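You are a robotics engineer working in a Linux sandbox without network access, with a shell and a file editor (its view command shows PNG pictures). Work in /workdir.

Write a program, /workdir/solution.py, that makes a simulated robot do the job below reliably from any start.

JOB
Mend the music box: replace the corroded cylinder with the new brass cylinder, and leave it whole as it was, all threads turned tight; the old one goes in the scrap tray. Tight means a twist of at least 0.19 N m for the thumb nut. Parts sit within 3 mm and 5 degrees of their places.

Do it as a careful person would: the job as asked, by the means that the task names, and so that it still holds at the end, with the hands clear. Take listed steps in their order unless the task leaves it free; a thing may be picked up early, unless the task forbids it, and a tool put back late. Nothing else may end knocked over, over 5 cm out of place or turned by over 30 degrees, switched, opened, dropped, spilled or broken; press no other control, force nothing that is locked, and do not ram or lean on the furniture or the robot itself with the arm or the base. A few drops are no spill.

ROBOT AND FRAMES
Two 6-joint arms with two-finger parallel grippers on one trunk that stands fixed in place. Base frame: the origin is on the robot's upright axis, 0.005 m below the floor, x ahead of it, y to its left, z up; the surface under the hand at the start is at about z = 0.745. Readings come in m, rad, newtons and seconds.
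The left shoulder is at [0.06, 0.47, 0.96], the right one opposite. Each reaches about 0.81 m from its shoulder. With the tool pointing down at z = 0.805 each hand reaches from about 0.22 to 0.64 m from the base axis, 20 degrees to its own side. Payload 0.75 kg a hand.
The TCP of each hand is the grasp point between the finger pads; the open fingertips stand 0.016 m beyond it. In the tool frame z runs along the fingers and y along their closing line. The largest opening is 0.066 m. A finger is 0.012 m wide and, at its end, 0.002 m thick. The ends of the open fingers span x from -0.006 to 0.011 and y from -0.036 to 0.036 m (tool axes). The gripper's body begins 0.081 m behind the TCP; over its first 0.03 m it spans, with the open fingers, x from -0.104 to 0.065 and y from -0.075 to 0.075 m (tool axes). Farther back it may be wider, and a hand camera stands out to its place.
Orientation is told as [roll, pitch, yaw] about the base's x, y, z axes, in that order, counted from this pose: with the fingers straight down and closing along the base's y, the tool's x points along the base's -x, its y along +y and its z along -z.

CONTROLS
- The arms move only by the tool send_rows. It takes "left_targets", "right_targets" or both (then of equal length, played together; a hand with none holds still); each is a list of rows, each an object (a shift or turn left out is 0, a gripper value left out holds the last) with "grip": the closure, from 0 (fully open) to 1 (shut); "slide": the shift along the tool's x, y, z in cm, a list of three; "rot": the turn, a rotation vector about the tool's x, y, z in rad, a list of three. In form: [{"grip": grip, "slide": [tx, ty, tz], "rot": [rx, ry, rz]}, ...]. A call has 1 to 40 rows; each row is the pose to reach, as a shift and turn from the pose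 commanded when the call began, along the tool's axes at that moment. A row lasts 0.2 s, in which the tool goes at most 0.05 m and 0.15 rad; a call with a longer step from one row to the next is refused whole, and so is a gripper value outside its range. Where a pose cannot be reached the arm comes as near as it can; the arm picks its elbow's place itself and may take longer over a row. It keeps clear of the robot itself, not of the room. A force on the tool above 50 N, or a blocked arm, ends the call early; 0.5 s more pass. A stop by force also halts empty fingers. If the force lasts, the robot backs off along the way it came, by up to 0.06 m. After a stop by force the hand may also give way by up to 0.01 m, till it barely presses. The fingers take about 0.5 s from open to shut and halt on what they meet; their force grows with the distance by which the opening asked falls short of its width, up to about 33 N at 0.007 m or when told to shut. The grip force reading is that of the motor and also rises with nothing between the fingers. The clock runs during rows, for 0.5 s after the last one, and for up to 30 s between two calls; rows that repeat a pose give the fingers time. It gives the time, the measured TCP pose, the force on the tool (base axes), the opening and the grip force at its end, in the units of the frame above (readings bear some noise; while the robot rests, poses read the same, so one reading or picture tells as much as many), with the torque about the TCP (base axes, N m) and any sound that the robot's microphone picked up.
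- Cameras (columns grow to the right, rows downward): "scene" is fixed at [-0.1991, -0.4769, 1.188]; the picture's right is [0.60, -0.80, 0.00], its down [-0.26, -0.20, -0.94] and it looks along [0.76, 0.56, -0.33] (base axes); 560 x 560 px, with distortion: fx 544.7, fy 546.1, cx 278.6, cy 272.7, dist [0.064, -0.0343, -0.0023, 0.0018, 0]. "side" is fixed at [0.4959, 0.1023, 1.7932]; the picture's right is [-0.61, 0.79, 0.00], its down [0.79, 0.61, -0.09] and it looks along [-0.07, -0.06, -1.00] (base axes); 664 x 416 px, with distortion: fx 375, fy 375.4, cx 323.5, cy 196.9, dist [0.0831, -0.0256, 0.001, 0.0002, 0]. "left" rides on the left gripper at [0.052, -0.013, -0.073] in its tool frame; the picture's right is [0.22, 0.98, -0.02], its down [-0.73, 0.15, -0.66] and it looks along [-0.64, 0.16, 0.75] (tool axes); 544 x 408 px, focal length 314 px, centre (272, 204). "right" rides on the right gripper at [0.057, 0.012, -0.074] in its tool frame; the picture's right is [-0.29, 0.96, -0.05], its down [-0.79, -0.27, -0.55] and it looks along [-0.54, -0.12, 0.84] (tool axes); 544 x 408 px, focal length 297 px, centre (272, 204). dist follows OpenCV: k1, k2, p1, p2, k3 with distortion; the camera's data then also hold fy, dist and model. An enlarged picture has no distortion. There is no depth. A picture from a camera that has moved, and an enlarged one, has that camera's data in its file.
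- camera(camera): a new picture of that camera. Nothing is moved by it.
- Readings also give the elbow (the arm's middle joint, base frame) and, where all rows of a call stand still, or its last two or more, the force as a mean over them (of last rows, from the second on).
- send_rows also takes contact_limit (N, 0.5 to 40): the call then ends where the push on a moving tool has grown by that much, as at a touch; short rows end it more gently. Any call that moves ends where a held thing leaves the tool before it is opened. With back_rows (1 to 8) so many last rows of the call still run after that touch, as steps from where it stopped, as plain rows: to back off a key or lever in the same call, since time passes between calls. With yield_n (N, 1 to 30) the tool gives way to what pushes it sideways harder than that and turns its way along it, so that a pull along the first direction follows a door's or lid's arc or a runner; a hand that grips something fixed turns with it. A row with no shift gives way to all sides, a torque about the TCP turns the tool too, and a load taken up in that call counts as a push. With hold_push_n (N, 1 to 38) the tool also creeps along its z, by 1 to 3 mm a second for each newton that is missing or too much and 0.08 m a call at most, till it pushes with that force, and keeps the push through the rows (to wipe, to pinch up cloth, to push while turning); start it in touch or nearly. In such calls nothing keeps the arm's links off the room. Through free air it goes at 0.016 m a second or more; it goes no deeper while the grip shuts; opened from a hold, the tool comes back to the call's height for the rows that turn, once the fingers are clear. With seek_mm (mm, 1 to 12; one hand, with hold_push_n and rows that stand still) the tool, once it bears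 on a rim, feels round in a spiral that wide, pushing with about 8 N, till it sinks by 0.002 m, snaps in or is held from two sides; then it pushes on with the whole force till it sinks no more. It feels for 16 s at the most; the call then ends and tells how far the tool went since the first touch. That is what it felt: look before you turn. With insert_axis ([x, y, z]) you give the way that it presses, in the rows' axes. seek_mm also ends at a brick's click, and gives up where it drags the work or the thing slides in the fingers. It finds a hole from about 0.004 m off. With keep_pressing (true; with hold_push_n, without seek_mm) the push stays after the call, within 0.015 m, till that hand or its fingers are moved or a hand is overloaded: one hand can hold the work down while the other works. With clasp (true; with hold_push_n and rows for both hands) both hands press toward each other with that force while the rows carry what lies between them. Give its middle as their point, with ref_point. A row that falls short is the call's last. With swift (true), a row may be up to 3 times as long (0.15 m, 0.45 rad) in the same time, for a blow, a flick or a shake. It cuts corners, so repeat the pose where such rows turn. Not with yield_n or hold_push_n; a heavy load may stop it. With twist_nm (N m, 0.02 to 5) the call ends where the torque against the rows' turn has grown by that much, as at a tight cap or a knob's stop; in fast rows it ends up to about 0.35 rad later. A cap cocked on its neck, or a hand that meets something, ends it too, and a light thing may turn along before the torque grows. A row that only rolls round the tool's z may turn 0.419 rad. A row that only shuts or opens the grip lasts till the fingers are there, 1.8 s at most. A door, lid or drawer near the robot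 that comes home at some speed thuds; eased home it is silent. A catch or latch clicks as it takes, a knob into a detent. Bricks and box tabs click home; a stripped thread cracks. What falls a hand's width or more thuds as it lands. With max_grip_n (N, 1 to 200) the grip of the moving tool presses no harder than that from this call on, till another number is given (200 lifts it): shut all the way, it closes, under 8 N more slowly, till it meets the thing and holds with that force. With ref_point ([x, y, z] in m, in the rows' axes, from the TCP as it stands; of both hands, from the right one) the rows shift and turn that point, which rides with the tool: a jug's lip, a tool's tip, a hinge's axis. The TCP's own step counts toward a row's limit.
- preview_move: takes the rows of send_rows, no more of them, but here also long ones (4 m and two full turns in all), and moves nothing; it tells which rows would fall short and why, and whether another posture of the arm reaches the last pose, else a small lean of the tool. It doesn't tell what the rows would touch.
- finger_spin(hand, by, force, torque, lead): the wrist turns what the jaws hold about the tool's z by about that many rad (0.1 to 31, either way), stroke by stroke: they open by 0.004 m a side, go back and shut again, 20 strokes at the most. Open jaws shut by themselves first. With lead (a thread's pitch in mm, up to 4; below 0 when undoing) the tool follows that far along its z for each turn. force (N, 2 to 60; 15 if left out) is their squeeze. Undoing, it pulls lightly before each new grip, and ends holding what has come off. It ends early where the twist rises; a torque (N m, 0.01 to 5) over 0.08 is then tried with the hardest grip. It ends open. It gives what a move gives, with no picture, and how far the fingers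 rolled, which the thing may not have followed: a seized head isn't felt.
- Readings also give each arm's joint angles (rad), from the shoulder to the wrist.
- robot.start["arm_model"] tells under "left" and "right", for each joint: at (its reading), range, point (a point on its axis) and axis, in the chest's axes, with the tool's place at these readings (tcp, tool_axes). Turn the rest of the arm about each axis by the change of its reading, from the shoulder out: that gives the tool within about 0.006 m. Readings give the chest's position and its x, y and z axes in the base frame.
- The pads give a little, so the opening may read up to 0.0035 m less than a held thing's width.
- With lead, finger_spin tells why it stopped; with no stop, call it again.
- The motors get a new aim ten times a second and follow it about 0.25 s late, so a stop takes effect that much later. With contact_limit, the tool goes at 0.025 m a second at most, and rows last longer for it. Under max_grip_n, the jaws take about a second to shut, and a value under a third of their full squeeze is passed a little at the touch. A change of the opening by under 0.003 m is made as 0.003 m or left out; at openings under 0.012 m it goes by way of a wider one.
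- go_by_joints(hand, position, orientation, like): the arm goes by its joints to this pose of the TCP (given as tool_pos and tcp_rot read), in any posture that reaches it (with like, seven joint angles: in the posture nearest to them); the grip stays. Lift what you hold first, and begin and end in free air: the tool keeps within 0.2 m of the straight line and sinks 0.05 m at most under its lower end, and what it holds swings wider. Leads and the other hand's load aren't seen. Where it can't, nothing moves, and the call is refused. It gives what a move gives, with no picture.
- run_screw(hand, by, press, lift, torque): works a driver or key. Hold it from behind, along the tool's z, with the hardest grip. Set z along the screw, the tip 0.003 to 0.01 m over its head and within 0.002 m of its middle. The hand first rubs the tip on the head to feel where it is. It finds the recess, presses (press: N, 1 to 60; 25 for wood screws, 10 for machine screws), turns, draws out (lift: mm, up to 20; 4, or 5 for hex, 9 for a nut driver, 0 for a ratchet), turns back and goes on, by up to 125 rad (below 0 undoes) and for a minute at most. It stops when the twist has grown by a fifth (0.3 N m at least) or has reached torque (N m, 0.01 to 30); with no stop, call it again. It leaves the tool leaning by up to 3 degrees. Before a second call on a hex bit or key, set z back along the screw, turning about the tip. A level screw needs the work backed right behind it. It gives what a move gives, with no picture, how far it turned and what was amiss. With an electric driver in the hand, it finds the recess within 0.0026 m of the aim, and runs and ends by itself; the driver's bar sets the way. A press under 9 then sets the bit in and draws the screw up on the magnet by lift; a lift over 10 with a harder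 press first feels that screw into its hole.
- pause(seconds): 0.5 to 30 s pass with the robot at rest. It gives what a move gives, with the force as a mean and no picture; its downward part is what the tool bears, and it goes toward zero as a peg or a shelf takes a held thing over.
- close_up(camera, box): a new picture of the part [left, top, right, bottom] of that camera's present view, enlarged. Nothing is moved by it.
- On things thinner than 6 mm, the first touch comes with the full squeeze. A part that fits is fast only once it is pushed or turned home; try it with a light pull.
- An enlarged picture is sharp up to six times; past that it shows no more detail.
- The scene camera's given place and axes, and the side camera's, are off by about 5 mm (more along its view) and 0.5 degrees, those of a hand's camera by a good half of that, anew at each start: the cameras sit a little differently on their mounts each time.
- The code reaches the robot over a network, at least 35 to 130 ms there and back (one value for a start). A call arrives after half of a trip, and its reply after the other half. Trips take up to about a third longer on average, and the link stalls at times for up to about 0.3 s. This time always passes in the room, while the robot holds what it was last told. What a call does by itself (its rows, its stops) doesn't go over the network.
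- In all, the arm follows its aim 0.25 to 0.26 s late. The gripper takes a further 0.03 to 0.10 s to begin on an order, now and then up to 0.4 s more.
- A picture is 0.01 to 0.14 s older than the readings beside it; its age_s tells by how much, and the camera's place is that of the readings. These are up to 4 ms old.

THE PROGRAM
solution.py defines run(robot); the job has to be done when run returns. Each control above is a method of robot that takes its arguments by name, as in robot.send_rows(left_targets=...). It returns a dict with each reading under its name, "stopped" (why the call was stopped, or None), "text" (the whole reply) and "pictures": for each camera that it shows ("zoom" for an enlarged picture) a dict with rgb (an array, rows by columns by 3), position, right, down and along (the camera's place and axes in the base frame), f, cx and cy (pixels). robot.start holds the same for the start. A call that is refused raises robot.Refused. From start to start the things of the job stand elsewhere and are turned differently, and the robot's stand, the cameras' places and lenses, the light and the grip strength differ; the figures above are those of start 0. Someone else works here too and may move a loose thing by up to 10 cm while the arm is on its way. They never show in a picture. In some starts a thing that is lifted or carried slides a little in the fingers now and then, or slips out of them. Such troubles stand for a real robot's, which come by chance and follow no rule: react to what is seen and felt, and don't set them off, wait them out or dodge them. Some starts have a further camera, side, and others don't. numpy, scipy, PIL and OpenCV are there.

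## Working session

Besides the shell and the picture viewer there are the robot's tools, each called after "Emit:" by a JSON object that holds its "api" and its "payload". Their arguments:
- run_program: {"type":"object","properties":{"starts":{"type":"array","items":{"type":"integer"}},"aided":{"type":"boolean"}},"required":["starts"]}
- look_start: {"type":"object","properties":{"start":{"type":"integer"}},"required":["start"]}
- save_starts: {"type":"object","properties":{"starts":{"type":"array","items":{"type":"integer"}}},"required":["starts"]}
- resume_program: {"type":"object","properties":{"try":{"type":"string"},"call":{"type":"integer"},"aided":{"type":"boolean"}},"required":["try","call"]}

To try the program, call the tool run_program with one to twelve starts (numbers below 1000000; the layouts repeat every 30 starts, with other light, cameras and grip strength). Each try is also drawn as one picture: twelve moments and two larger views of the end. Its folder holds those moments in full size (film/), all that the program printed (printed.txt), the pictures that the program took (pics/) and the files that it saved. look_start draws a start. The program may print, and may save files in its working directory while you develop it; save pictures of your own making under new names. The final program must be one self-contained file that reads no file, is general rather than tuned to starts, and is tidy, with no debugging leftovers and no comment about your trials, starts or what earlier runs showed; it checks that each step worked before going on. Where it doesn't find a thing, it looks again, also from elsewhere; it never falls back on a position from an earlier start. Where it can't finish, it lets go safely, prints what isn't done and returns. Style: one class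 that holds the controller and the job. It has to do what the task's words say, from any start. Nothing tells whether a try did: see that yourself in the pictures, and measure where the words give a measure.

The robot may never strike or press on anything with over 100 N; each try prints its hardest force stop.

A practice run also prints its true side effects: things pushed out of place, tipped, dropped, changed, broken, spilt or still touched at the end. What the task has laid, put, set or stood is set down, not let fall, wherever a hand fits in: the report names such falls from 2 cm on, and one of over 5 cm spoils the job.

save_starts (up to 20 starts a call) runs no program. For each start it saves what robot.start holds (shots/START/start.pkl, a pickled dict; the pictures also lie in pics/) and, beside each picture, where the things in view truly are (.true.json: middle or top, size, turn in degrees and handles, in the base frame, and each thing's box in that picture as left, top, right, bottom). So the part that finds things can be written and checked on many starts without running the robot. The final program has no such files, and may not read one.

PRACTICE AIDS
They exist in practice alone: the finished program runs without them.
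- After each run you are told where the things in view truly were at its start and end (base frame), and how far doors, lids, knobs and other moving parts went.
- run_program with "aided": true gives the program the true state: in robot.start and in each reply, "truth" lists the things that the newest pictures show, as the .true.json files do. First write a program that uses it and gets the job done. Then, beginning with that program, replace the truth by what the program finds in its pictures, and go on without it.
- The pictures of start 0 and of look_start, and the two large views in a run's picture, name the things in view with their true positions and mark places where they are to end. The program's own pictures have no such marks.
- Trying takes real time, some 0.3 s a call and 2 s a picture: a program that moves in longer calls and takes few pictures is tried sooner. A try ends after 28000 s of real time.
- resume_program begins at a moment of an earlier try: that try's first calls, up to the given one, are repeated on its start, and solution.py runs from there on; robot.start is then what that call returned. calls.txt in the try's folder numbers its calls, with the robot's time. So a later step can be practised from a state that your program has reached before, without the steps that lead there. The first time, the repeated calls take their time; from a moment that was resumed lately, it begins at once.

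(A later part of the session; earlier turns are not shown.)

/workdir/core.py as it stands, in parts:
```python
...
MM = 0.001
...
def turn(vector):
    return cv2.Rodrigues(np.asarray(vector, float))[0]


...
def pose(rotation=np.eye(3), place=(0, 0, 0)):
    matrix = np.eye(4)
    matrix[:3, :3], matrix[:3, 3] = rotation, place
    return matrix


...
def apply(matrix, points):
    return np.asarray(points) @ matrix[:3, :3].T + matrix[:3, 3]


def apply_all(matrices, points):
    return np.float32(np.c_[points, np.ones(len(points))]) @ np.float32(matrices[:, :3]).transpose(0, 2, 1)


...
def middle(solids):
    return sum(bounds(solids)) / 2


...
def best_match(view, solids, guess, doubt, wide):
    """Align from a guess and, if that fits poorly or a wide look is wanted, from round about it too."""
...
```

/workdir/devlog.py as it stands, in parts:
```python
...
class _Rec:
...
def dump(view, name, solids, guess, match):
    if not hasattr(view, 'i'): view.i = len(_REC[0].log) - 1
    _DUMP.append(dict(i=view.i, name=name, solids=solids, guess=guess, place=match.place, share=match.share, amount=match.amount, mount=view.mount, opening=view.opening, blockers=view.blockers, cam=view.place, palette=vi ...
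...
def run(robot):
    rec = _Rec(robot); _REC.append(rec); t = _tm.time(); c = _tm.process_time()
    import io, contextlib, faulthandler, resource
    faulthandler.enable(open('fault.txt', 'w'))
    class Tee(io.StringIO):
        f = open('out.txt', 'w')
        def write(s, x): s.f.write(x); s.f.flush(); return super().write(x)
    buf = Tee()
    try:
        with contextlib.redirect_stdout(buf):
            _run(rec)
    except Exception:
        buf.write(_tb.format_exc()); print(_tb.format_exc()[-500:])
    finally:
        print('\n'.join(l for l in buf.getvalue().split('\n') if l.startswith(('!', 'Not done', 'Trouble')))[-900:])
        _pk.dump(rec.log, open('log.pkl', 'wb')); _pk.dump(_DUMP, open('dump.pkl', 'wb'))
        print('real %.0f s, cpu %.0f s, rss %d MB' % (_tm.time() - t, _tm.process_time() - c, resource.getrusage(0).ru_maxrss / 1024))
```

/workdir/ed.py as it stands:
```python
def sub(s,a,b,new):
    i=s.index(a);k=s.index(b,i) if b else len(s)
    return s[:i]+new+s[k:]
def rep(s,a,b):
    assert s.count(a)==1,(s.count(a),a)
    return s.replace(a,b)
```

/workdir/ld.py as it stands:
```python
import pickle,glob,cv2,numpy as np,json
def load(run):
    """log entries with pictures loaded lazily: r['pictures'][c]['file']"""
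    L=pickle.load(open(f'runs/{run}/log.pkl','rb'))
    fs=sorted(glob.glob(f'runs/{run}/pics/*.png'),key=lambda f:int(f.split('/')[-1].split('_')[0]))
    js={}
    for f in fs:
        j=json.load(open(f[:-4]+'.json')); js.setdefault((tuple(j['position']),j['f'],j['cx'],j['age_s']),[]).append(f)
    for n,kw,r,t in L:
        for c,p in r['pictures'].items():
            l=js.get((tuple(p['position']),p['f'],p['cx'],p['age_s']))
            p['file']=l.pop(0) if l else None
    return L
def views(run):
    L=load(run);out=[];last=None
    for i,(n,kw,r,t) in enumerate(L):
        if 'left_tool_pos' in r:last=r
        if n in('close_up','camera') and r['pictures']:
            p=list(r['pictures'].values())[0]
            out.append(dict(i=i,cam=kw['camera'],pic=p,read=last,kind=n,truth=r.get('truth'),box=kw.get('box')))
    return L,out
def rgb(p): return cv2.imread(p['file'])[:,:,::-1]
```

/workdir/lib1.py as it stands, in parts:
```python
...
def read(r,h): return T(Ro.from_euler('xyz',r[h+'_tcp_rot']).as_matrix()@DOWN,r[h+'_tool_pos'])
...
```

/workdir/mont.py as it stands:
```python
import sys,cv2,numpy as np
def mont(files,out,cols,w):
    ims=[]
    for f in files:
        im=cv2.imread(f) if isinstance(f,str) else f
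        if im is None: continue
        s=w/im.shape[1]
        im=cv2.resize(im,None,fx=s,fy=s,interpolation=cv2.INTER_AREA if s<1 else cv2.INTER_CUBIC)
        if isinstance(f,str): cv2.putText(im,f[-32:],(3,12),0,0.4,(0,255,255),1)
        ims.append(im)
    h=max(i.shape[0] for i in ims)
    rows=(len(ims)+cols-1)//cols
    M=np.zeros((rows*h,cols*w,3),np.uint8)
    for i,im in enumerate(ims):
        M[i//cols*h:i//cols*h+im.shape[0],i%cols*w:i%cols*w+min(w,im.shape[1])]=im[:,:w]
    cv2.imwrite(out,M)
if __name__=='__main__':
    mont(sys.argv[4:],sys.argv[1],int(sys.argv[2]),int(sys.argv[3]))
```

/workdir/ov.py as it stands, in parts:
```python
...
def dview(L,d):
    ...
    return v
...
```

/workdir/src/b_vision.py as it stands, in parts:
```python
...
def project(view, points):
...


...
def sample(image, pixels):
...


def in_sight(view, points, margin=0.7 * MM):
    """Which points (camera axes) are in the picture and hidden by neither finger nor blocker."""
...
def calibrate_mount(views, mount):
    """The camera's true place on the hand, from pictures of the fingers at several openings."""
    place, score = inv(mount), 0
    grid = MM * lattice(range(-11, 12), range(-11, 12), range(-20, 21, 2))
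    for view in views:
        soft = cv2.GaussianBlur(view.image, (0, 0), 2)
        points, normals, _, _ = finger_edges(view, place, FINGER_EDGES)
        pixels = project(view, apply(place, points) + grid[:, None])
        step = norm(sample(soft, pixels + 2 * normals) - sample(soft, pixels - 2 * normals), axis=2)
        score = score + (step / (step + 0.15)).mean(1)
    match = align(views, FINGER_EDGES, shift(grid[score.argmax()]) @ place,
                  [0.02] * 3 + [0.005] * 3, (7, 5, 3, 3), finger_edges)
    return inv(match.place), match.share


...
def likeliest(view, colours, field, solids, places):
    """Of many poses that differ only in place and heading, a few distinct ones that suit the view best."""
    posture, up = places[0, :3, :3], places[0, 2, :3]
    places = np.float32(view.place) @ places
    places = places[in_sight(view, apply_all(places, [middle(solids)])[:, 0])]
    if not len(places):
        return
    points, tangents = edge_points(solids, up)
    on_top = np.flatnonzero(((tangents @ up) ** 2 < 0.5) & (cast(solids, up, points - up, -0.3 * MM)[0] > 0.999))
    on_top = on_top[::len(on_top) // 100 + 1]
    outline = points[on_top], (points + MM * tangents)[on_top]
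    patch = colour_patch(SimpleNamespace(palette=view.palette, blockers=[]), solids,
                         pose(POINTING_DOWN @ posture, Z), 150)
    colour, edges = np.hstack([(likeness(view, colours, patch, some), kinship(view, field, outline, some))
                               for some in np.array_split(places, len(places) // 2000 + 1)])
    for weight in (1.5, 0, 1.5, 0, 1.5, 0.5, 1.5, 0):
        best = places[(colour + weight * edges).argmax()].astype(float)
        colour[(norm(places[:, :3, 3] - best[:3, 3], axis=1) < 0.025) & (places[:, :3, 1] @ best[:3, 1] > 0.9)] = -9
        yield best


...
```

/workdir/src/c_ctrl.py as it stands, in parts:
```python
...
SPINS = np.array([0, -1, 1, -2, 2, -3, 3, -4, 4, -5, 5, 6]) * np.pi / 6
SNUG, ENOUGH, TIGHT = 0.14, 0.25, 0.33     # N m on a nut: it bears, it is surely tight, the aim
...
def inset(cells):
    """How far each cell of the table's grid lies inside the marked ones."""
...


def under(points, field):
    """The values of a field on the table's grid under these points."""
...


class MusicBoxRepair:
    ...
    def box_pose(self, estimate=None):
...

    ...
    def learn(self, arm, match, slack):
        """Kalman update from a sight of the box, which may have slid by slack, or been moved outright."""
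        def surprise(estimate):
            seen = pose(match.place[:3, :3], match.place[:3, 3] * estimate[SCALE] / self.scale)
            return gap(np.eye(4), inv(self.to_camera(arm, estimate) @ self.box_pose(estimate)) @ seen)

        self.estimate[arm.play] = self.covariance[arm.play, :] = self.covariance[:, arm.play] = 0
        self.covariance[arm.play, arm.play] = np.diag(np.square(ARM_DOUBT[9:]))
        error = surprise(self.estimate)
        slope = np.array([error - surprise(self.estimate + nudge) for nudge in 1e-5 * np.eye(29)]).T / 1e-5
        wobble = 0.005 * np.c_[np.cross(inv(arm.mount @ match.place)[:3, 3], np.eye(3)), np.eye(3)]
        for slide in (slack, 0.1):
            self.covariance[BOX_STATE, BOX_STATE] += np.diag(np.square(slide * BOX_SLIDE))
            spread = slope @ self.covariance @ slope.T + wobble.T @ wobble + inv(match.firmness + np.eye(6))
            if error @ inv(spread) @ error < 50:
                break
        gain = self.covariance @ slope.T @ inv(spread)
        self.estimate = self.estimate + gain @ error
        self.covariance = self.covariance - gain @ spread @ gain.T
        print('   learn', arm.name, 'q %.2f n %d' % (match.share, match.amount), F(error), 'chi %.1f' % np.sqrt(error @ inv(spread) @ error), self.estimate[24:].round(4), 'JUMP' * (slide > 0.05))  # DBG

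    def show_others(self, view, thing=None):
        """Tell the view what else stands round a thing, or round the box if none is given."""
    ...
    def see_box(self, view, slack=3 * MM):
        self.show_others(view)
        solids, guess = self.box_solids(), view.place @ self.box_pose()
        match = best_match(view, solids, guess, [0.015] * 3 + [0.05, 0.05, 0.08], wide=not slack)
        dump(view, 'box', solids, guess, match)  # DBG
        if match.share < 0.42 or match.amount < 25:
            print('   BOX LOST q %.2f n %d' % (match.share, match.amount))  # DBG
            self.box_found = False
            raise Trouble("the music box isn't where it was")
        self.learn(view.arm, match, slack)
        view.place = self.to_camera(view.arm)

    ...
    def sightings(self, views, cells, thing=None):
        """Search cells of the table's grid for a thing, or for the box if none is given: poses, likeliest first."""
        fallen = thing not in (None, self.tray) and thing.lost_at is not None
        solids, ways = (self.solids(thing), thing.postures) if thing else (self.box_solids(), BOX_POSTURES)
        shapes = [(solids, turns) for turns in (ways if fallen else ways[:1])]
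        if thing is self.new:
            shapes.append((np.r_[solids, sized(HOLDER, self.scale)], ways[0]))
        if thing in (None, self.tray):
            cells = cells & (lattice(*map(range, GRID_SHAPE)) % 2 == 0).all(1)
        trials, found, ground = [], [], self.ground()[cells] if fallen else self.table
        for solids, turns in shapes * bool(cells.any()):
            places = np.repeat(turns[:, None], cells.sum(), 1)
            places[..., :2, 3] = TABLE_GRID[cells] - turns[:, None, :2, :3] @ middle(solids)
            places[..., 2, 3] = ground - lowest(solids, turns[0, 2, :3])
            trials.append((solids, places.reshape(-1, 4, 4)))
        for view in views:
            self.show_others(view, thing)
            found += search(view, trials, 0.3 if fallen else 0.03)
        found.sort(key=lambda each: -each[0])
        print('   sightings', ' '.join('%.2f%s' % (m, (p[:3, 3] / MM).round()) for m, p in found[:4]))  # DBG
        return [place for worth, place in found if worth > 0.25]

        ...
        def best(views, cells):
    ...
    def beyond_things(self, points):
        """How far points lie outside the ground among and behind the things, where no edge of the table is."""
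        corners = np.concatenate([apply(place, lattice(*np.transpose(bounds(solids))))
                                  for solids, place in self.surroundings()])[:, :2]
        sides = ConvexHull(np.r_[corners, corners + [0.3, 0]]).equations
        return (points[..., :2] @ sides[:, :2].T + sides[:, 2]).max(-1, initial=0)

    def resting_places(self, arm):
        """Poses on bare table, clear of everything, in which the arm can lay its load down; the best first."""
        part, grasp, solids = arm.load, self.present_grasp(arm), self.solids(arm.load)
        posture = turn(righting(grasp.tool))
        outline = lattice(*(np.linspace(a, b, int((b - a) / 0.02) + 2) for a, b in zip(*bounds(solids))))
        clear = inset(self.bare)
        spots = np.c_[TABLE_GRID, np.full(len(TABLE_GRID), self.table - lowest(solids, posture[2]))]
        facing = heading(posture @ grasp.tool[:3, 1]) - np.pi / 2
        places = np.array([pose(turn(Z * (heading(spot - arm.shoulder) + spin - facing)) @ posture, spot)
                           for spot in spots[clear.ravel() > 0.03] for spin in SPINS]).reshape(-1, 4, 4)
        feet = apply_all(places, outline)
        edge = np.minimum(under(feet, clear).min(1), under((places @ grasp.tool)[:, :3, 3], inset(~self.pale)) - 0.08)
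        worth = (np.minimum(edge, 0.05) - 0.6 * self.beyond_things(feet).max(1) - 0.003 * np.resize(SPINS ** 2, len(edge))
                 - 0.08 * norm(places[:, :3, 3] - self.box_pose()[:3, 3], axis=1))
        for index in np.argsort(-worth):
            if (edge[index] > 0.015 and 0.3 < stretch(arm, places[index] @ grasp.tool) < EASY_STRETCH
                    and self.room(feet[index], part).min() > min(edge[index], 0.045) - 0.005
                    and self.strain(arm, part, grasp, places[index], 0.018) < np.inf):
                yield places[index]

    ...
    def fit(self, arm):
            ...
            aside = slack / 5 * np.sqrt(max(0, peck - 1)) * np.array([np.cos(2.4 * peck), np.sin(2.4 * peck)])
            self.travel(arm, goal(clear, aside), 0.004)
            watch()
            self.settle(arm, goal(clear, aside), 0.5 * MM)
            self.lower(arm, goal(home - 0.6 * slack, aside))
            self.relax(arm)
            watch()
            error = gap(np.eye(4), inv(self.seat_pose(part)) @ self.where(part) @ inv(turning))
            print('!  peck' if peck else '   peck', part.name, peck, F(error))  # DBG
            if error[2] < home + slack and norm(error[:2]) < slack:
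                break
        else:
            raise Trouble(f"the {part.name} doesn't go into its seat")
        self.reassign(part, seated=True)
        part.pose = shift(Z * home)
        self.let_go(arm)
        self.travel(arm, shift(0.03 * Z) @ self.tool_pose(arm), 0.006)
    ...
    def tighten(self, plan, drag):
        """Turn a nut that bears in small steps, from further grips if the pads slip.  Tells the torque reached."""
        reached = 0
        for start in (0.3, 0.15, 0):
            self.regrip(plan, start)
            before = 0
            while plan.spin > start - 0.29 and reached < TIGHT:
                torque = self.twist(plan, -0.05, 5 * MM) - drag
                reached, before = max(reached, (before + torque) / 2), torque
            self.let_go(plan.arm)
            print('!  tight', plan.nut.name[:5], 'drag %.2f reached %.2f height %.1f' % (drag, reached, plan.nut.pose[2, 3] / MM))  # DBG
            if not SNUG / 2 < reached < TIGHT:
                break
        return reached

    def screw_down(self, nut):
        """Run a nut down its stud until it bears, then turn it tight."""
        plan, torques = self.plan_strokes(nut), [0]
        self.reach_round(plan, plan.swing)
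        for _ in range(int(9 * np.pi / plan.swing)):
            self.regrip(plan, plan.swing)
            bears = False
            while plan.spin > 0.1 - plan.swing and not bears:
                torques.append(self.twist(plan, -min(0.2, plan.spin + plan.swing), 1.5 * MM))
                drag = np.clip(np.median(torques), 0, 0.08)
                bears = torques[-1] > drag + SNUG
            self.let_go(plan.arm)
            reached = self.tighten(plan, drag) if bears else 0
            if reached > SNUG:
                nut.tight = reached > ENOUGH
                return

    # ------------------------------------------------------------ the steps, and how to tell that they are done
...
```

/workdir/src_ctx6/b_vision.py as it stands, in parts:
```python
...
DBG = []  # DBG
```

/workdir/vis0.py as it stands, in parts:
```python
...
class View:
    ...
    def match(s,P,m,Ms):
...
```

```bash
cd /workdir && export OMP_NUM_THREADS=1 OPENBLAS_NUM_THREADS=1 && python3 - <<'E'
from ed import *
s=open('src/b_vision.py').read()
s=rep(s,'''    """Of many poses that differ only in place and heading, a few distinct ones that suit the view best."""
    posture, up = places[0, :3, :3], places[0, 2, :3]
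    places = np.float32(view.place) @ places
    places = places[in_sight(view, apply_all(places, [middle(solids)])[:, 0])]
''','''    """Of a table of poses, by heading and by place, a few distinct ones that suit the view best."""
    posture, up = places[0, 0, :3, :3], places[0, 0, 2, :3]
    places = np.float32(view.place) @ places
    places = places[:, in_sight(view, apply_all(places[0], [middle(solids)])[:, 0])].reshape(-1, 4, 4)
''')
s=rep(s,'''        pixels = project(view, apply(place, points) + grid[:, None])
        step = norm(sample(soft, pixels + 2 * normals) - sample(soft, pixels - 2 * normals), axis=2)
''','''        batches = (project(view, apply(place, points) + some[:, None]) for some in np.array_split(grid, 10))
        step = np.concatenate([norm(sample(soft, pixels + 2 * normals) - sample(soft, pixels - 2 * normals), axis=2)
                               for pixels in batches])
''')
open('src/b_vision.py','w').write(s)
s=open('src/c_ctrl.py').read()
s=rep(s,"trials.append((solids, places.reshape(-1, 4, 4)))","trials.append((solids, places))")
s=rep(s,"sides = ConvexHull(np.r_[corners, corners + [0.3, 0]]).equations","sides = np.float32(ConvexHull(np.r_[corners, corners + [0.3, 0]]).equations)")
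open('src/c_ctrl.py','w').write(s)
E
./mk.sh devlog.py; cat d7.py; cat d1.py | head -30
```

```text
from d1 import *
import core,io,contextlib
D=drops()
for k in map(int,sys.argv[1:]):
    d=D[k];j,part=job(d);vs=dviews(d);b=d['T']['music box']
    for n in j.nuts:n.model=NUT
    solids=j.solids(part);c=middle(solids);ax=0 if part in j.cylinders else 2
    off=j.estimate[24:27]-[*b['centre'][:2],b['foot_top_z'][0]];T=np.array(d['truth']['centre'])+off
    for n in j.nuts:
        if n is not part and not n.seated: n.pose=shift(off)@n.pose
    if part is not j.new: j.holder=levelled(j.new.pose)
    part.lost_at=shift(d['at']);t0=time.time();core.dump_map=lambda *a:None
    with contextlib.redirect_stdout(io.StringIO()):
        j.map_table(vs[2:])
        P=distinct(solids,j.sightings(vs[:2],(norm(TABLE_GRID-d['at'][:2],axis=1)<0.2)&(density(j.pale,0.02)<0.8),part),0.03)[:3]
        txt=''
        for p in P:
            cc=apply(p,c);j.look_round=lambda *a:vs[:2];core.F=lambda e:'';buf=io.StringIO()
            with contextlib.redirect_stdout(buf): q=j.make_out(part,cc)
            txt+=' e%.0f>%s'%(norm(cc-T)*1e3,buf.getvalue().split()[-1])+(' e%.0f t%.0f |'%(norm(apply(q,c)-T)*1e3,np.degrees(np.arccos(q[2,ax]))) if q is not None else ' - |')
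            if q is not None and k not in (46,6): break
            if part not in j.nuts: break
        if not P or min(norm(apply(p,c)-T) for p in P)>0.025:
            P=distinct(solids,j.sightings(vs[2:],(density(j.bare, 0.08) > 0.2) & (TABLE_GRID[:, 0] > 0.2)&(density(j.pale,0.04)<0.65),part),0.03)[:5]
            txt+=' survey '+' '.join('e%.0f'%(norm(apply(p,c)-T)*1e3) for p in P)
    print(k,d['part'][:3],d['truth']['tilt'],'%.0fs'%(time.time()-t0),txt,flush=True)
import sys,time
from dr import *
np.set_printoptions(precision=3,suppress=True)
class R: pass
def job(d):
    r=R();r.start=d['start'];j=MusicBoxRepair(r);j.estimate=d['est'].copy();j.palette=d['palette']
    for t,(p,s,m) in zip(j.things,d['things']): t.pose,t.seated,t.model=p,s,m
    part=next(t for t in j.things if t.name==d['part']);part.pose=None;part.seated=False
    if d['part'][0]!='l':
        ns=[t for t in d['T'].values() if t['name']=='thumb nut' and t is not d['truth'] and t['centre']!=d['truth']['centre']]
        for n,t in zip([n for n in j.nuts if n is not part],ns): n.pose=shift(t['centre'])@pose(turn(Y*np.radians(t['tilt'])))@shift(-Z*0.01);n.seated=False
    return j,part
def ground(self):
    eye, heights = np.array([0.45, 0, self.table + 50]), 0
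    rays = np.c_[TABLE_GRID - eye[:2], np.full(len(TABLE_GRID), -50)]
    for solids, place in self.surroundings():
        heights = np.maximum(heights, 50 * (1 - cast(solids, apply(inv(place), eye), rays @ place[:3, :3])[0]))
    return self.table + cv2.dilate(heights.reshape(GRID_SHAPE), None).ravel()
def cands(j,views,part,cells):
    solids=j.solids(part);g=ground(j);found=[]
    P=NUT_POSTURES if part in j.nuts else BRIDGE_POSTURES if part is j.bridge else CYLINDER_POSTURES
    for n,turns in enumerate(P):
        places=np.repeat(turns[:,None],cells.sum(),1)
        places[...,:2,3]=TABLE_GRID[cells]-(turns[:,None,:2,:3]@middle(solids))
        places[...,2,3]=g[cells]-lowest(solids,turns[0,2,:3])
        for k,v in enumerate(views):
            j.show_others(v,part)
            found+=[(m,p,n,k) for m,p in search(v,solids,places.reshape(-1,4,4),0.3,4)]
    return sorted(found,key=lambda e:-e[0])
if __name__=='__main__':
```

```bash
cd /workdir && grep -n "Trouble\|STEP\|^!\|^pick\|^rest\|^plan\|^righting\|^fit\|^set down" runs/018_start104/out.txt | cut -c1-150 | head -60
```

```text
57:STEP take_off left thumb nut @ 117
211:righting left thumb nut 2.2 right a0 w25 spin 0 lean 0.4
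212:pick left thumb nut
223:rest left thumb nut [550.0 -285.0 734.6|0.0 0.0 20.5]
224:set down left thumb nut
242:STEP take_off right thumb nut @ 397
365:righting right thumb nut 0.5 right a0 w25 spin 0 lean 0.2
366:pick right thumb nut
377:rest right thumb nut [530.0 -365.0 737.5|0.0 0.0 12.5]
378:set down right thumb nut
396:STEP take_off bridge @ 640
403:righting bridge 2.1 right a0 w8 spin 0 lean -0.3
404:pick bridge
415:rest bridge [630.0 -395.0 735.7|-0.0 -0.0 -142.5]
416:set down bridge
418:Trouble: stopped in row 8 (right hand): the held thing left the tool; the commanded pose is now the measured one
419:!  @ 674 take_off bridge
446:    raise Trouble(self.readings["stopped"] or f"the {arm.name} arm can't reach")
449:!  search bridge @ 680
456:!  make out bridg 5.91 [627.0 -396.0 737.2|-0.3 1.2 -142.4]
466:STEP scrap corroded cylinder @ 714
467:plan corroded cylinder ["14.6 ['right a19 w30 spin -180 lean 0.1', 'left a-19 w30 spin -180 lean -0.1']"]
468:pick corroded cylinder
494:set down corroded cylinder
512:STEP put_in brass cylinder @ 776
513:plan brass cylinder ["1.7 ['right a0 w30 spin 0 lean -0.1']"]
514:pick brass cylinder
523:fit brass cylinder
551:STEP put_in bridge @ 818
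552:plan bridge ["4.2 ['right a0 w9 spin 0 lean -0.3']"]
553:pick bridge
556:Trouble: the bridge isn't where it was
557:!  @ 822 put_in bridge
568:    raise Trouble(f"the {part.name} isn't where it was")
573:!  search bridge @ 831
580:!  make out bridg 5.93 [708.8 -366.4 735.0|0.1 1.1 -142.0]
584:STEP put_in bridge @ 853
585:plan bridge ["109.6 ['right a73 w16 spin 90 lean 0.6']"]
586:pick bridge
595:fit bridge
629:STEP fasten left thumb nut @ 919
630:plan left thumb nut ["3.6 ['right a0 w25 spin 0 lean 0.3']"]
631:pick left thumb nut
640:fit left thumb nut
668:!  peck left thumb nut 1 [-0.1 1.0 14.8|-0.5 -0.2 0.1]
682:!  peck left thumb nut 2 [-0.2 0.1 16.0|0.1 -0.2 0.2]
695:!  peck left thumb nut 3 [0.3 2.2 13.5|-1.3 -0.7 -0.2]
708:!  peck left thumb nut 4 [-3.2 0.3 14.7|-0.7 -0.5 0.6]
726:!  peck left thumb nut 5 [1.5 -0.1 6.9|0.5 0.4 -0.3]
1063:!  tight left  drag 0.08 reached 0.23 height 0.4
1074:!  tight left  drag 0.08 reached 0.34 height 0.1
1081:STEP fasten right thumb nut @ 1443
1082:plan right thumb nut ["1.1 ['right a0 w25 spin 0 lean 0.2']"]
1083:pick right thumb nut
1092:fit right thumb nut
1126:!  peck right thumb nut 1 [0.6 0.7 6.4|0.6 -0.2 0.2]
1423:!  tight right drag 0.04 reached 0.16 height -0.6
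1435:!  tight right drag 0.04 reached 0.22 height -0.5
1447:!  tight right drag 0.04 reached 0.38 height -0.4
```

```bash
cd /workdir && f=runs/018_start105/out.txt; n=$(grep -n "BOX LOST" $f | head -1 | cut -d: -f1); sed -n "$((n-32)),$((n+2))p" $f | cut -c1-200; grep -c learn $f; grep learn $f | awk '{print $4}' | sort -n | head -12 | tr '\n' ' '
```

```text
   grip 25.6 of 26.5
      twist 1.75 0.10 fz -1 w 25.6 [-0.3 0.1 0.9|-0.1 0.1 -0.2]
      twist 1.55 0.09 fz -1 w 25.6 [-0.5 0.1 0.9|-0.1 0.0 -0.3]
      twist 1.35 0.13 fz 0 w 25.6 [-0.6 0.0 1.0|-0.3 -0.0 -0.2]
      twist 1.15 0.09 fz 1 w 25.6 [-0.7 -0.0 1.0|-0.2 0.0 -0.1]
      twist 0.95 0.00 fz 0 w 25.6 [-0.5 0.1 1.0|-0.2 -0.0 0.1]
      twist 0.75 0.05 fz 0 w 25.6 [-0.7 0.0 1.2|-0.1 0.1 -0.1]
      twist 0.55 0.00 fz -0 w 25.6 [-0.8 0.0 1.1|-0.0 0.1 0.1]
      twist 0.35 0.09 fz -1 w 25.6 [-1.0 -0.2 1.2|-0.1 0.1 -0.0]
      twist 0.15 -0.02 fz -1 w 25.6 [-1.0 -0.2 1.2|-0.2 0.3 0.3]
      twist -0.05 0.00 fz -1 w 25.6 [-1.0 0.1 1.4|-0.1 0.3 -0.1]
      twist -0.25 0.03 fz 3 w 25.6 [-1.2 0.1 1.4|-0.1 0.2 -0.6]
      twist -0.45 -0.03 fz 3 w 25.6 [-1.3 -0.1 1.4|-0.0 0.2 0.1]
      twist -0.65 0.02 fz 2 w 25.6 [-1.4 0.0 1.5|-0.1 0.2 -0.5]
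      twist -0.85 0.03 fz 0 w 25.6 [-1.4 0.1 1.4|-0.0 0.1 -0.1]
      twist -1.05 0.01 fz 2 w 25.6 [-1.3 0.2 1.6|0.1 0.2 -0.0]
      twist -1.25 0.01 fz 3 w 25.6 [-1.2 0.1 1.6|0.4 0.3 0.2]
      twist -1.45 0.07 fz 3 w 25.6 [-1.2 0.3 1.7|0.1 0.1 -0.2]
      twist -1.65 0.09 fz 1 w 25.6 [-1.3 0.5 1.6|0.1 0.1 -0.1]
      twist -1.85 0.05 fz 1 w 25.6 [-1.3 0.5 1.8|0.6 0.1 0.1]
      twist -1.95 0.12 fz 2 w 25.6 [-1.3 0.7 1.7|0.3 0.1 -0.4]
   T music(348,-124,794 y-91 t0) brass(348,-125,817 y-92 t0) beari(368,-124,831 y-91 t0) thumb(378,-51,836 y47 t0) thumb(514,-200,758 y-125 t0) corro(362,167,766 y-84 t9)
   learn right q 0.47 n 180 [-0.8 -0.3 -0.9|-0.1 0.3 -0.3] chi 1.2 [ 0.3501 -0.1288  0.7459 -1.609   1.0427] 
   see left thumb nut q 0.52 n 32 [-0.1 0.1 -0.6|-0.0 0.0 0.0]
   settle 2 [-0.1 1.5 -2.9|0.1 0.2 0.1] -> [-0.2 -0.3 -0.4|0.2 0.0 -0.4]
   grip 26.2 of 26.5
      twist 1.75 0.11 fz 2 w 26.2 [-0.6 0.2 -0.5|-0.3 0.1 0.1]
      twist 1.55 0.08 fz 1 w 26.2 [-0.8 0.1 -0.4|-0.2 -0.1 -0.0]
      twist 1.35 0.14 fz 1 w 26.2 [-0.8 0.1 -0.3|-0.4 0.0 -0.3]
      twist 1.15 0.17 fz 1 w 26.0 [-0.4 -0.5 -0.3|-0.1 0.5 -1.0]
      twist 0.95 0.31 fz -1 w 25.6 [-0.5 -0.6 0.2|-0.0 0.6 -1.6]
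   T music(348,-124,794 y-91 t0) brass(349,-125,817 y-92 t0) beari(369,-124,831 y-91 t0) thumb(378,-51,835 y3 t0) thumb(514,-200,758 y-125 t0) corro(362,167,766 y-84 t9)
   BOX LOST q 0.42 n 138
Trouble: the music box isn't where it was
!  @ 1105 fasten left thumb nut
111
0.46 0.46 0.46 0.46 0.47 0.47 0.47 0.47 0.47 0.48 0.48 0.48 
```

```bash
cd /workdir && export OMP_NUM_THREADS=1 OPENBLAS_NUM_THREADS=1 && cat ov.py | head -20; for d in runs/018_start*; do [ -f $d/out.txt ] && echo -n "$d " && grep learn $d/out.txt | awk '{print $4}' | sort -n | sed -n '1p;10p;50p;$p' | tr '\n' ' ' && echo; done; python3 ov.py runs/018_start105 list | tr ' ' '\n' | grep -n "1104\|1103" | head
```

```text
"""ov.py run out cols w idx...   overlay of dumped alignments (idx = call numbers); 'list' lists them"""
import sys,pickle
from core import *
from ld import *
from mont import mont
def dview(L,d):
    n,kw,r,t=L[d['i']];p=list(r['pictures'].values())[0]
    im=rgb(p);v=make_view({**p,'rgb':im},d['mount'],d['opening'],d.get('palette',tones(COLOURS)));v.blockers=d['blockers'];v.place=d['cam'];v.rgb=im;v.truth=r.get('truth')
    return v
def draw(im,v,solids,place,col,s):
    pts=visible_edges(v,place,solids)[0]
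    for x,y in project(v,apply(place,pts)): cv2.circle(im,(int((x+.5)*s*4),int((y+.5)*s*4)),4,col,-1,cv2.LINE_AA,2)
def over(L,D,i,s=2,guess=True):
    im=None;txt=str(i)
    for d in D:
        if d['i']!=i: continue
        v=dview(L,d)
        if im is None: im=cv2.resize(v.rgb[:,:,::-1],None,fx=s,fy=s,interpolation=cv2.INTER_CUBIC)
        if guess: draw(im,v,d['solids'],d['guess'],(0,0,255),s)
        draw(im,v,d['solids'],d['place'],(0,255,0) if d['name']=='box' else (255,255,0),s)
runs/018_start101 0.53 0.56 0.61 0.68 
runs/018_start103 0.52 0.53 0.57 0.68 
runs/018_start104 0.52 0.55 0.63 0.71 
runs/018_start105 0.46 0.48 0.56 0.68 
runs/018_start106 0.48 0.54 0.60 0.70 
runs/018_start107 0.45 0.49 0.61 0.68 
runs/018_start108 0.54 0.57 0.61 0.70 
runs/018_start120 0.52 0.56 0.60 0.70 
runs/018_start94 0.50 0.57 0.59 0.71 
runs/018_start95 0.55 0.57 0.63 0.71 
runs/018_start97 0.48 0.50 0.59 0.69 Traceback (most recent call last):
  File "/workdir/ov.py", line 27, in <module>
    run=sys.argv[1];L=load(run);D=pickle.load(open(f'runs/{run}/dump.pkl','rb'))
                      ~~~~^^^^^
  File "/workdir/ld.py", line 4, in load
    L=pickle.load(open(f'runs/{run}/log.pkl','rb'))
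                  ~~~~^^^^^^^^^^^^^^^^^^^^^^^^^^^^
FileNotFoundError: [Errno 2] No such file or directory: 'runs/runs/018_start105/log.pkl'
```

```bash
cd /workdir && export OMP_NUM_THREADS=1 OPENBLAS_NUM_THREADS=1 && python3 - <<'E'
import pickle
D=pickle.load(open('runs/018_start105/dump.pkl','rb'))
print([(d['i'],round(d['share'],2)) for d in D if d['name']=='box' and d['share']<0.475])
D=pickle.load(open('runs/018_start107/dump.pkl','rb'))
print([(d['i'],round(d['share'],2)) for d in D if d['name']=='box' and d['share']<0.475])
E
```

```text
[(1007, np.float64(0.47)), (1034, np.float64(0.47)), (1063, np.float64(0.46)), (1092, np.float64(0.47)), (1104, np.float64(0.42)), (1153, np.float64(0.47)), (1167, np.float64(0.46)), (1435, np.float64(0.46)), (1595, np.float64(0.46)), (1608, np.float64(0.47))]
[(779, np.float64(0.46)), (883, np.float64(0.47)), (900, np.float64(0.46)), (919, np.float64(0.46)), (1019, np.float64(0.47)), (1095, np.float64(0.45)), (1110, np.float64(0.45))]
```

```bash
cd /workdir && export OMP_NUM_THREADS=1 OPENBLAS_NUM_THREADS=1 && python3 ov.py 018_start105 v/a.png 2 700 1092 1104
```

```text
(no output)
```

View /workdir/v/a.png

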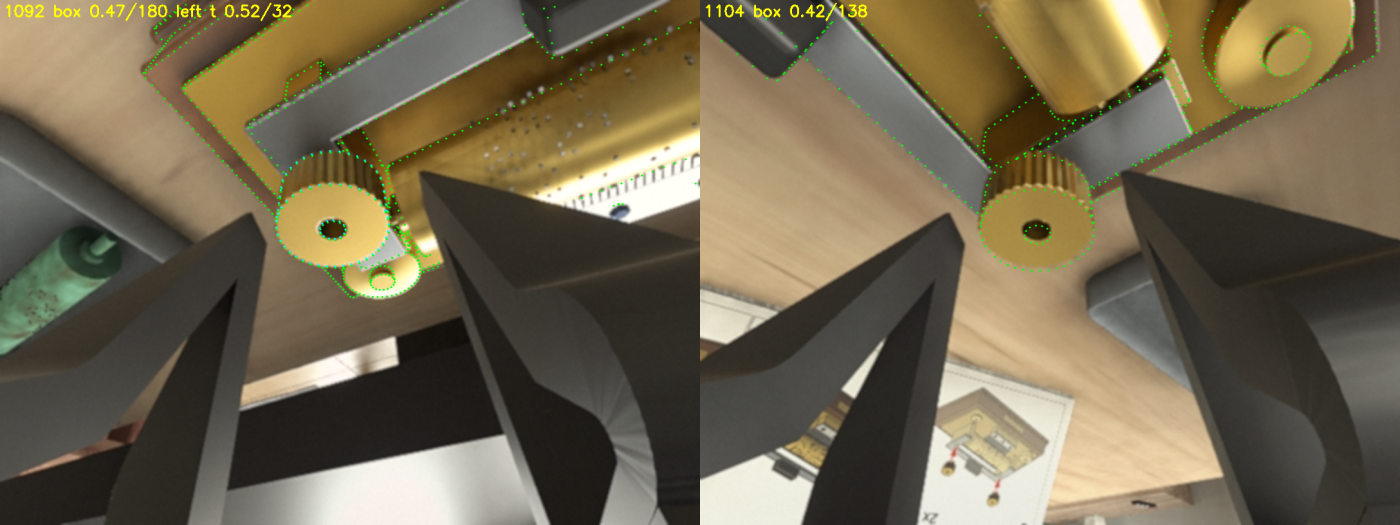

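```bash
cd /workdir && export OMP_NUM_THREADS=1 OPENBLAS_NUM_THREADS=1 && cat > f1.py <<'E'
from ov import *
rng=np.random.default_rng(0)
out={}
for run in sys.argv[1:]:
    L=load(run);D=[d for d in pickle.load(open(f'runs/{run}/dump.pkl','rb')) if d['i']>=0]
    for name in ('box','thumb','bridge','cylinder'):
        ds=[d for d in D if name in d['name']]
        for k in rng.choice(len(ds),8):
            d=ds[k];v=dview(L,d);a=rng.uniform(0,6.28);r=rng.uniform(.03,.09)
            g=d['place']@pose(turn(Z*rng.normal()*.1),[r*np.cos(a),r*np.sin(a),0])
            m=best_match(v,d['solids'],g,[0.015]*3+[0.05,0.05,0.08] if name=='box' else [3*MM]*3+[0.03]*3,True)
            if norm(m.place[:3,3]-d['place'][:3,3])>.01 and m.amount>(25 if name=='box' else 6): out.setdefault(name,[]).append(m.share)
for n,x in out.items(): print(n,len(x),np.percentile(x,[50,80,90,95,100]).round(2))
E
python3 f1.py 018_start101 018_start105 018_start107 018_start95 018_start94 & python3 f1.py 018_start103 018_start104 018_start106 018_start108 018_start120; wait
python3 - <<'E'
import pickle,glob,numpy as np
out={}
for f in glob.glob('runs/018*/dump.pkl'):
    for d in pickle.load(open(f,'rb')):
        if d['i']>=0: out.setdefault(d['name'].split()[-1] if 'cyl' not in d['name'] else d['name'],[]).append(d['share'])
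for n,x in out.items(): print('true',n,len(x),np.sort(x)[:5].round(2),np.percentile(x,[5,50]).round(2))
E
```

```text
box 20 [0.21 0.32 0.39 0.47 0.48]
thumb 13 [0.26 0.31 0.34 0.35 0.36]
bridge 30 [0.22 0.29 0.36 0.38 0.42]
cylinder 30 [0.22 0.33 0.42 0.46 0.61]
box 23 [0.17 0.24 0.33 0.37 0.41]
thumb 18 [0.17 0.23 0.27 0.3  0.38]
bridge 32 [0.15 0.26 0.3  0.4  0.55]
cylinder 31 [0.22 0.35 0.39 0.44 0.46]
true box 1150 [0.42 0.45 0.45 0.46 0.46] [0.51 0.6 ]
true brass cylinder 109 [0.5  0.51 0.52 0.52 0.53] [0.54 0.61]
true tray 45 [0.51 0.52 0.53 0.53 0.53] [0.53 0.58]
true nut 1075 [0.4  0.41 0.42 0.42 0.43] [0.48 0.6 ]
true bridge 159 [0.04 0.11 0.52 0.58 0.58] [0.6  0.67]
true corroded cylinder 86 [0.68 0.69 0.69 0.7  0.7 ] [0.7  0.74]
```

```bash
cd /workdir && grep -c JUMP runs/01[68]*/out.txt | grep -v ":0"; grep -h JUMP runs/01[68]*/out.txt | cut -c1-140 | head; grep -h learn runs/018*/out.txt | sed 's/.*chi //' | awk '{print $1}' | sort -n | tail -8 | tr '\n' ' '; f=runs/018_start105/out.txt; n=$(grep -n "reached 0.00" $f | head -1 | cut -d: -f1); sed -n "$((n-16)),$((n))p" $f | grep -v "^   T" | cut -c1-120
```

```text
4.7 4.7 4.8 4.8 4.8 4.9 5.0 5.2       twist -0.85 -0.01 fz 6 w 25.7 [-0.6 -0.1 2.9|0.4 -0.0 0.3]
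      twist -1.05 0.03 fz 3 w 25.6 [-0.5 0.1 2.9|0.3 -0.1 -0.4]
      twist -1.25 0.05 fz 4 w 25.6 [-0.5 0.4 2.9|0.2 0.2 -0.6]
      twist -1.45 0.14 fz 6 w 25.6 [-0.5 0.4 2.9|0.3 0.1 -0.3]
      twist -1.65 0.19 fz 5 w 25.6 [-0.5 0.5 3.0|0.4 0.1 -0.6]
   learn right q 0.46 n 202 [-0.5 1.0 -0.4|0.2 0.3 -0.4] chi 1.5 [ 0.3508 -0.1276  0.7482 -1.6111  1.0416] 
   see right thumb nut q 0.58 n 37 [-0.0 0.1 -0.3|-0.0 0.0 -0.0]
   settle 3 [0.7 -1.8 -1.4|0.1 -0.3 0.2] -> [0.2 0.3 1.1|0.2 -0.4 -0.1]
   grip 26.2 of 26.5
      twist 0.25 0.03 fz 16 w 26.2 [-0.7 -0.1 2.3|-0.3 0.1 -0.1]
      twist 0.20 0.00 fz 13 w 26.0 [-0.8 -0.2 2.7|-0.3 -0.0 -0.3]
      twist 0.15 0.06 fz 15 w 26.0 [-0.9 -0.5 2.9|-0.1 0.1 -0.3]
      twist 0.10 0.00 fz 15 w 26.0 [-1.0 -0.7 3.0|-0.1 0.1 -0.2]
      twist 0.05 0.01 fz 15 w 25.9 [-1.2 -0.7 3.2|-0.2 0.2 0.1]
      twist 0.00 -0.01 fz 13 w 25.9 [-1.2 -0.6 3.3|-0.2 0.1 0.0]
!  tight right drag 0.03 reached 0.00 height 3.5
```

```bash
cd /workdir && export OMP_NUM_THREADS=1 OPENBLAS_NUM_THREADS=1 && python3 - <<'E'
from ed import *
s=open('src/c_ctrl.py').read()
s=rep(s,'''        """Kalman update from a sight of the box, which may have slid by slack, or been moved outright."""
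''','''        """Kalman update from a sight of the box.  Tells whether the sight is to be believed.

        The box may have slid by slack.  That it has been moved outright takes a clear sight.
        """
''')
s=rep(s,'''            if error @ inv(spread) @ error < 50:
                break
''','''            if error @ inv(spread) @ error < 50:
                break
            if match.share < 0.5:
                return False
''')
s=rep(s,''''JUMP' * (slide > 0.05))  # DBG
''',''''JUMP' * (slide > 0.05))  # DBG
        return True
''')
s=rep(s,'''        if match.share < 0.42 or match.amount < 25:
''','''        if match.share < 0.36 or match.amount < 25 or not self.learn(view.arm, match, slack):
''')
s=rep(s,'''        self.learn(view.arm, match, slack)
        view.place''','''        view.place''')
s=rep(s,'''        feet = apply_all(places, outline)
        edge = np.minimum(under(feet, clear).min(1), under((places @ grasp.tool)[:, :3, 3], inset(~self.pale)) - 0.08)
        worth = (np.minimum(edge, 0.05) - 0.6 * self.beyond_things(feet).max(1) - 0.003 * np.resize(SPINS ** 2, len(edge))
                 - 0.08 * norm(places[:, :3, 3] - self.box_pose()[:3, 3], axis=1))
''','''        feet, hands = apply_all(places, outline), (places @ grasp.tool)[:, :3, 3]
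        edge = np.minimum(under(feet, clear).min(1), under(hands, inset(~self.pale)) - 0.08)
        worth = (np.minimum(edge, 0.05) - 0.6 * self.beyond_things(feet).max(1)
                 - 0.003 * np.resize(SPINS ** 2, len(edge)) - 0.08 * norm(hands - self.box_pose()[:3, 3], axis=1)
                 - 0.15 * np.maximum(norm(hands - arm.shoulder, axis=1) - 0.52, 0))
''')
open('src/c_ctrl.py','w').write(s)
E
cat > inj.py <<'E'

_INJECT = [0.3, 12, 2]
E
sed -i "s/print('!  tight'/print('   tight'/; s/print('!  peck' if peck else '   peck'/print('!  peck' if peck > 2 else '   peck'/" src/c_ctrl.py
python3 - <<'E'
s=open('/workdir/src/c_ctrl.py').read()
s=s.replace("""                nut.tight = reached > ENOUGH
""","""                nut.tight = reached > ENOUGH
                print('!  tight %.2f' % reached)  # DBG
""")
open('/workdir/src/c_ctrl.py','w').write(s)
s=open('/workdir/devlog.py').read()
s=s.replace("""print('\\n'.join(l for l in""","""print('\\n'.join(l.replace('the commanded pose is now the measured one', '').replace('stopped in row', '') for l in""")
open('/workdir/devlog.py','w').write(s)
E
./mk.sh devlog.py; (python3 mock.py rest,Trouble,Not 0 2 4 6 8 10 12 14 16 18 > v/m0.txt & python3 mock.py rest,Trouble,Not 1 3 5 7 9 11 13 15 17 19 > v/m1.txt; wait); cat v/m0.txt v/m1.txt | sed 's/\.[0-9] 7[0-9][0-9]\.[0-9]|[-0-9. ]*//g; s/\.0//g' | cut -c1-150; ./mk.sh inj.py devlog.py
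```

```text
0 12s  | 400 175| 560 -265| 430 415
2 13s  | 530 135| 480 -225| 520 -315
4 13s  | 450 -125| 590 -375| 660 -385
6 12s  | 510 185| 540 -265| 590 265
8 14s  | 430 75| 400 -245| 540 265
10 14s  | 330 -235| 520 -425| 600 -405
12 12s  | 590 265| 590 335| 640 465
14 12s  | 540 -295| 530 -375| 600 -295
16 12s  | 580 225| 570 -185| 500 475
18 14s  | 450 355| 460 425| 540 325
1 17s  | 450 -335| 450 -405| 540 -305
3 13s  | 540 145| 510 -205| 560 -245
5 15s  | 480 -305| 360 -45| 540 -385
7 13s  | 370 195| 360 -165| 610 -235
9 13s  | 330 -55| 440 -305| 590 -245
11 11s  | 510 335| 310 -95| 420 485
13 12s  | 350 95| 460 -195| 520 335
15 13s  | 490 -245| 480 -325| 580 -245
17 13s  | 570 135| 560 -265| 620 -305
19 15s  | 490 265| 450 325| 440 395
```

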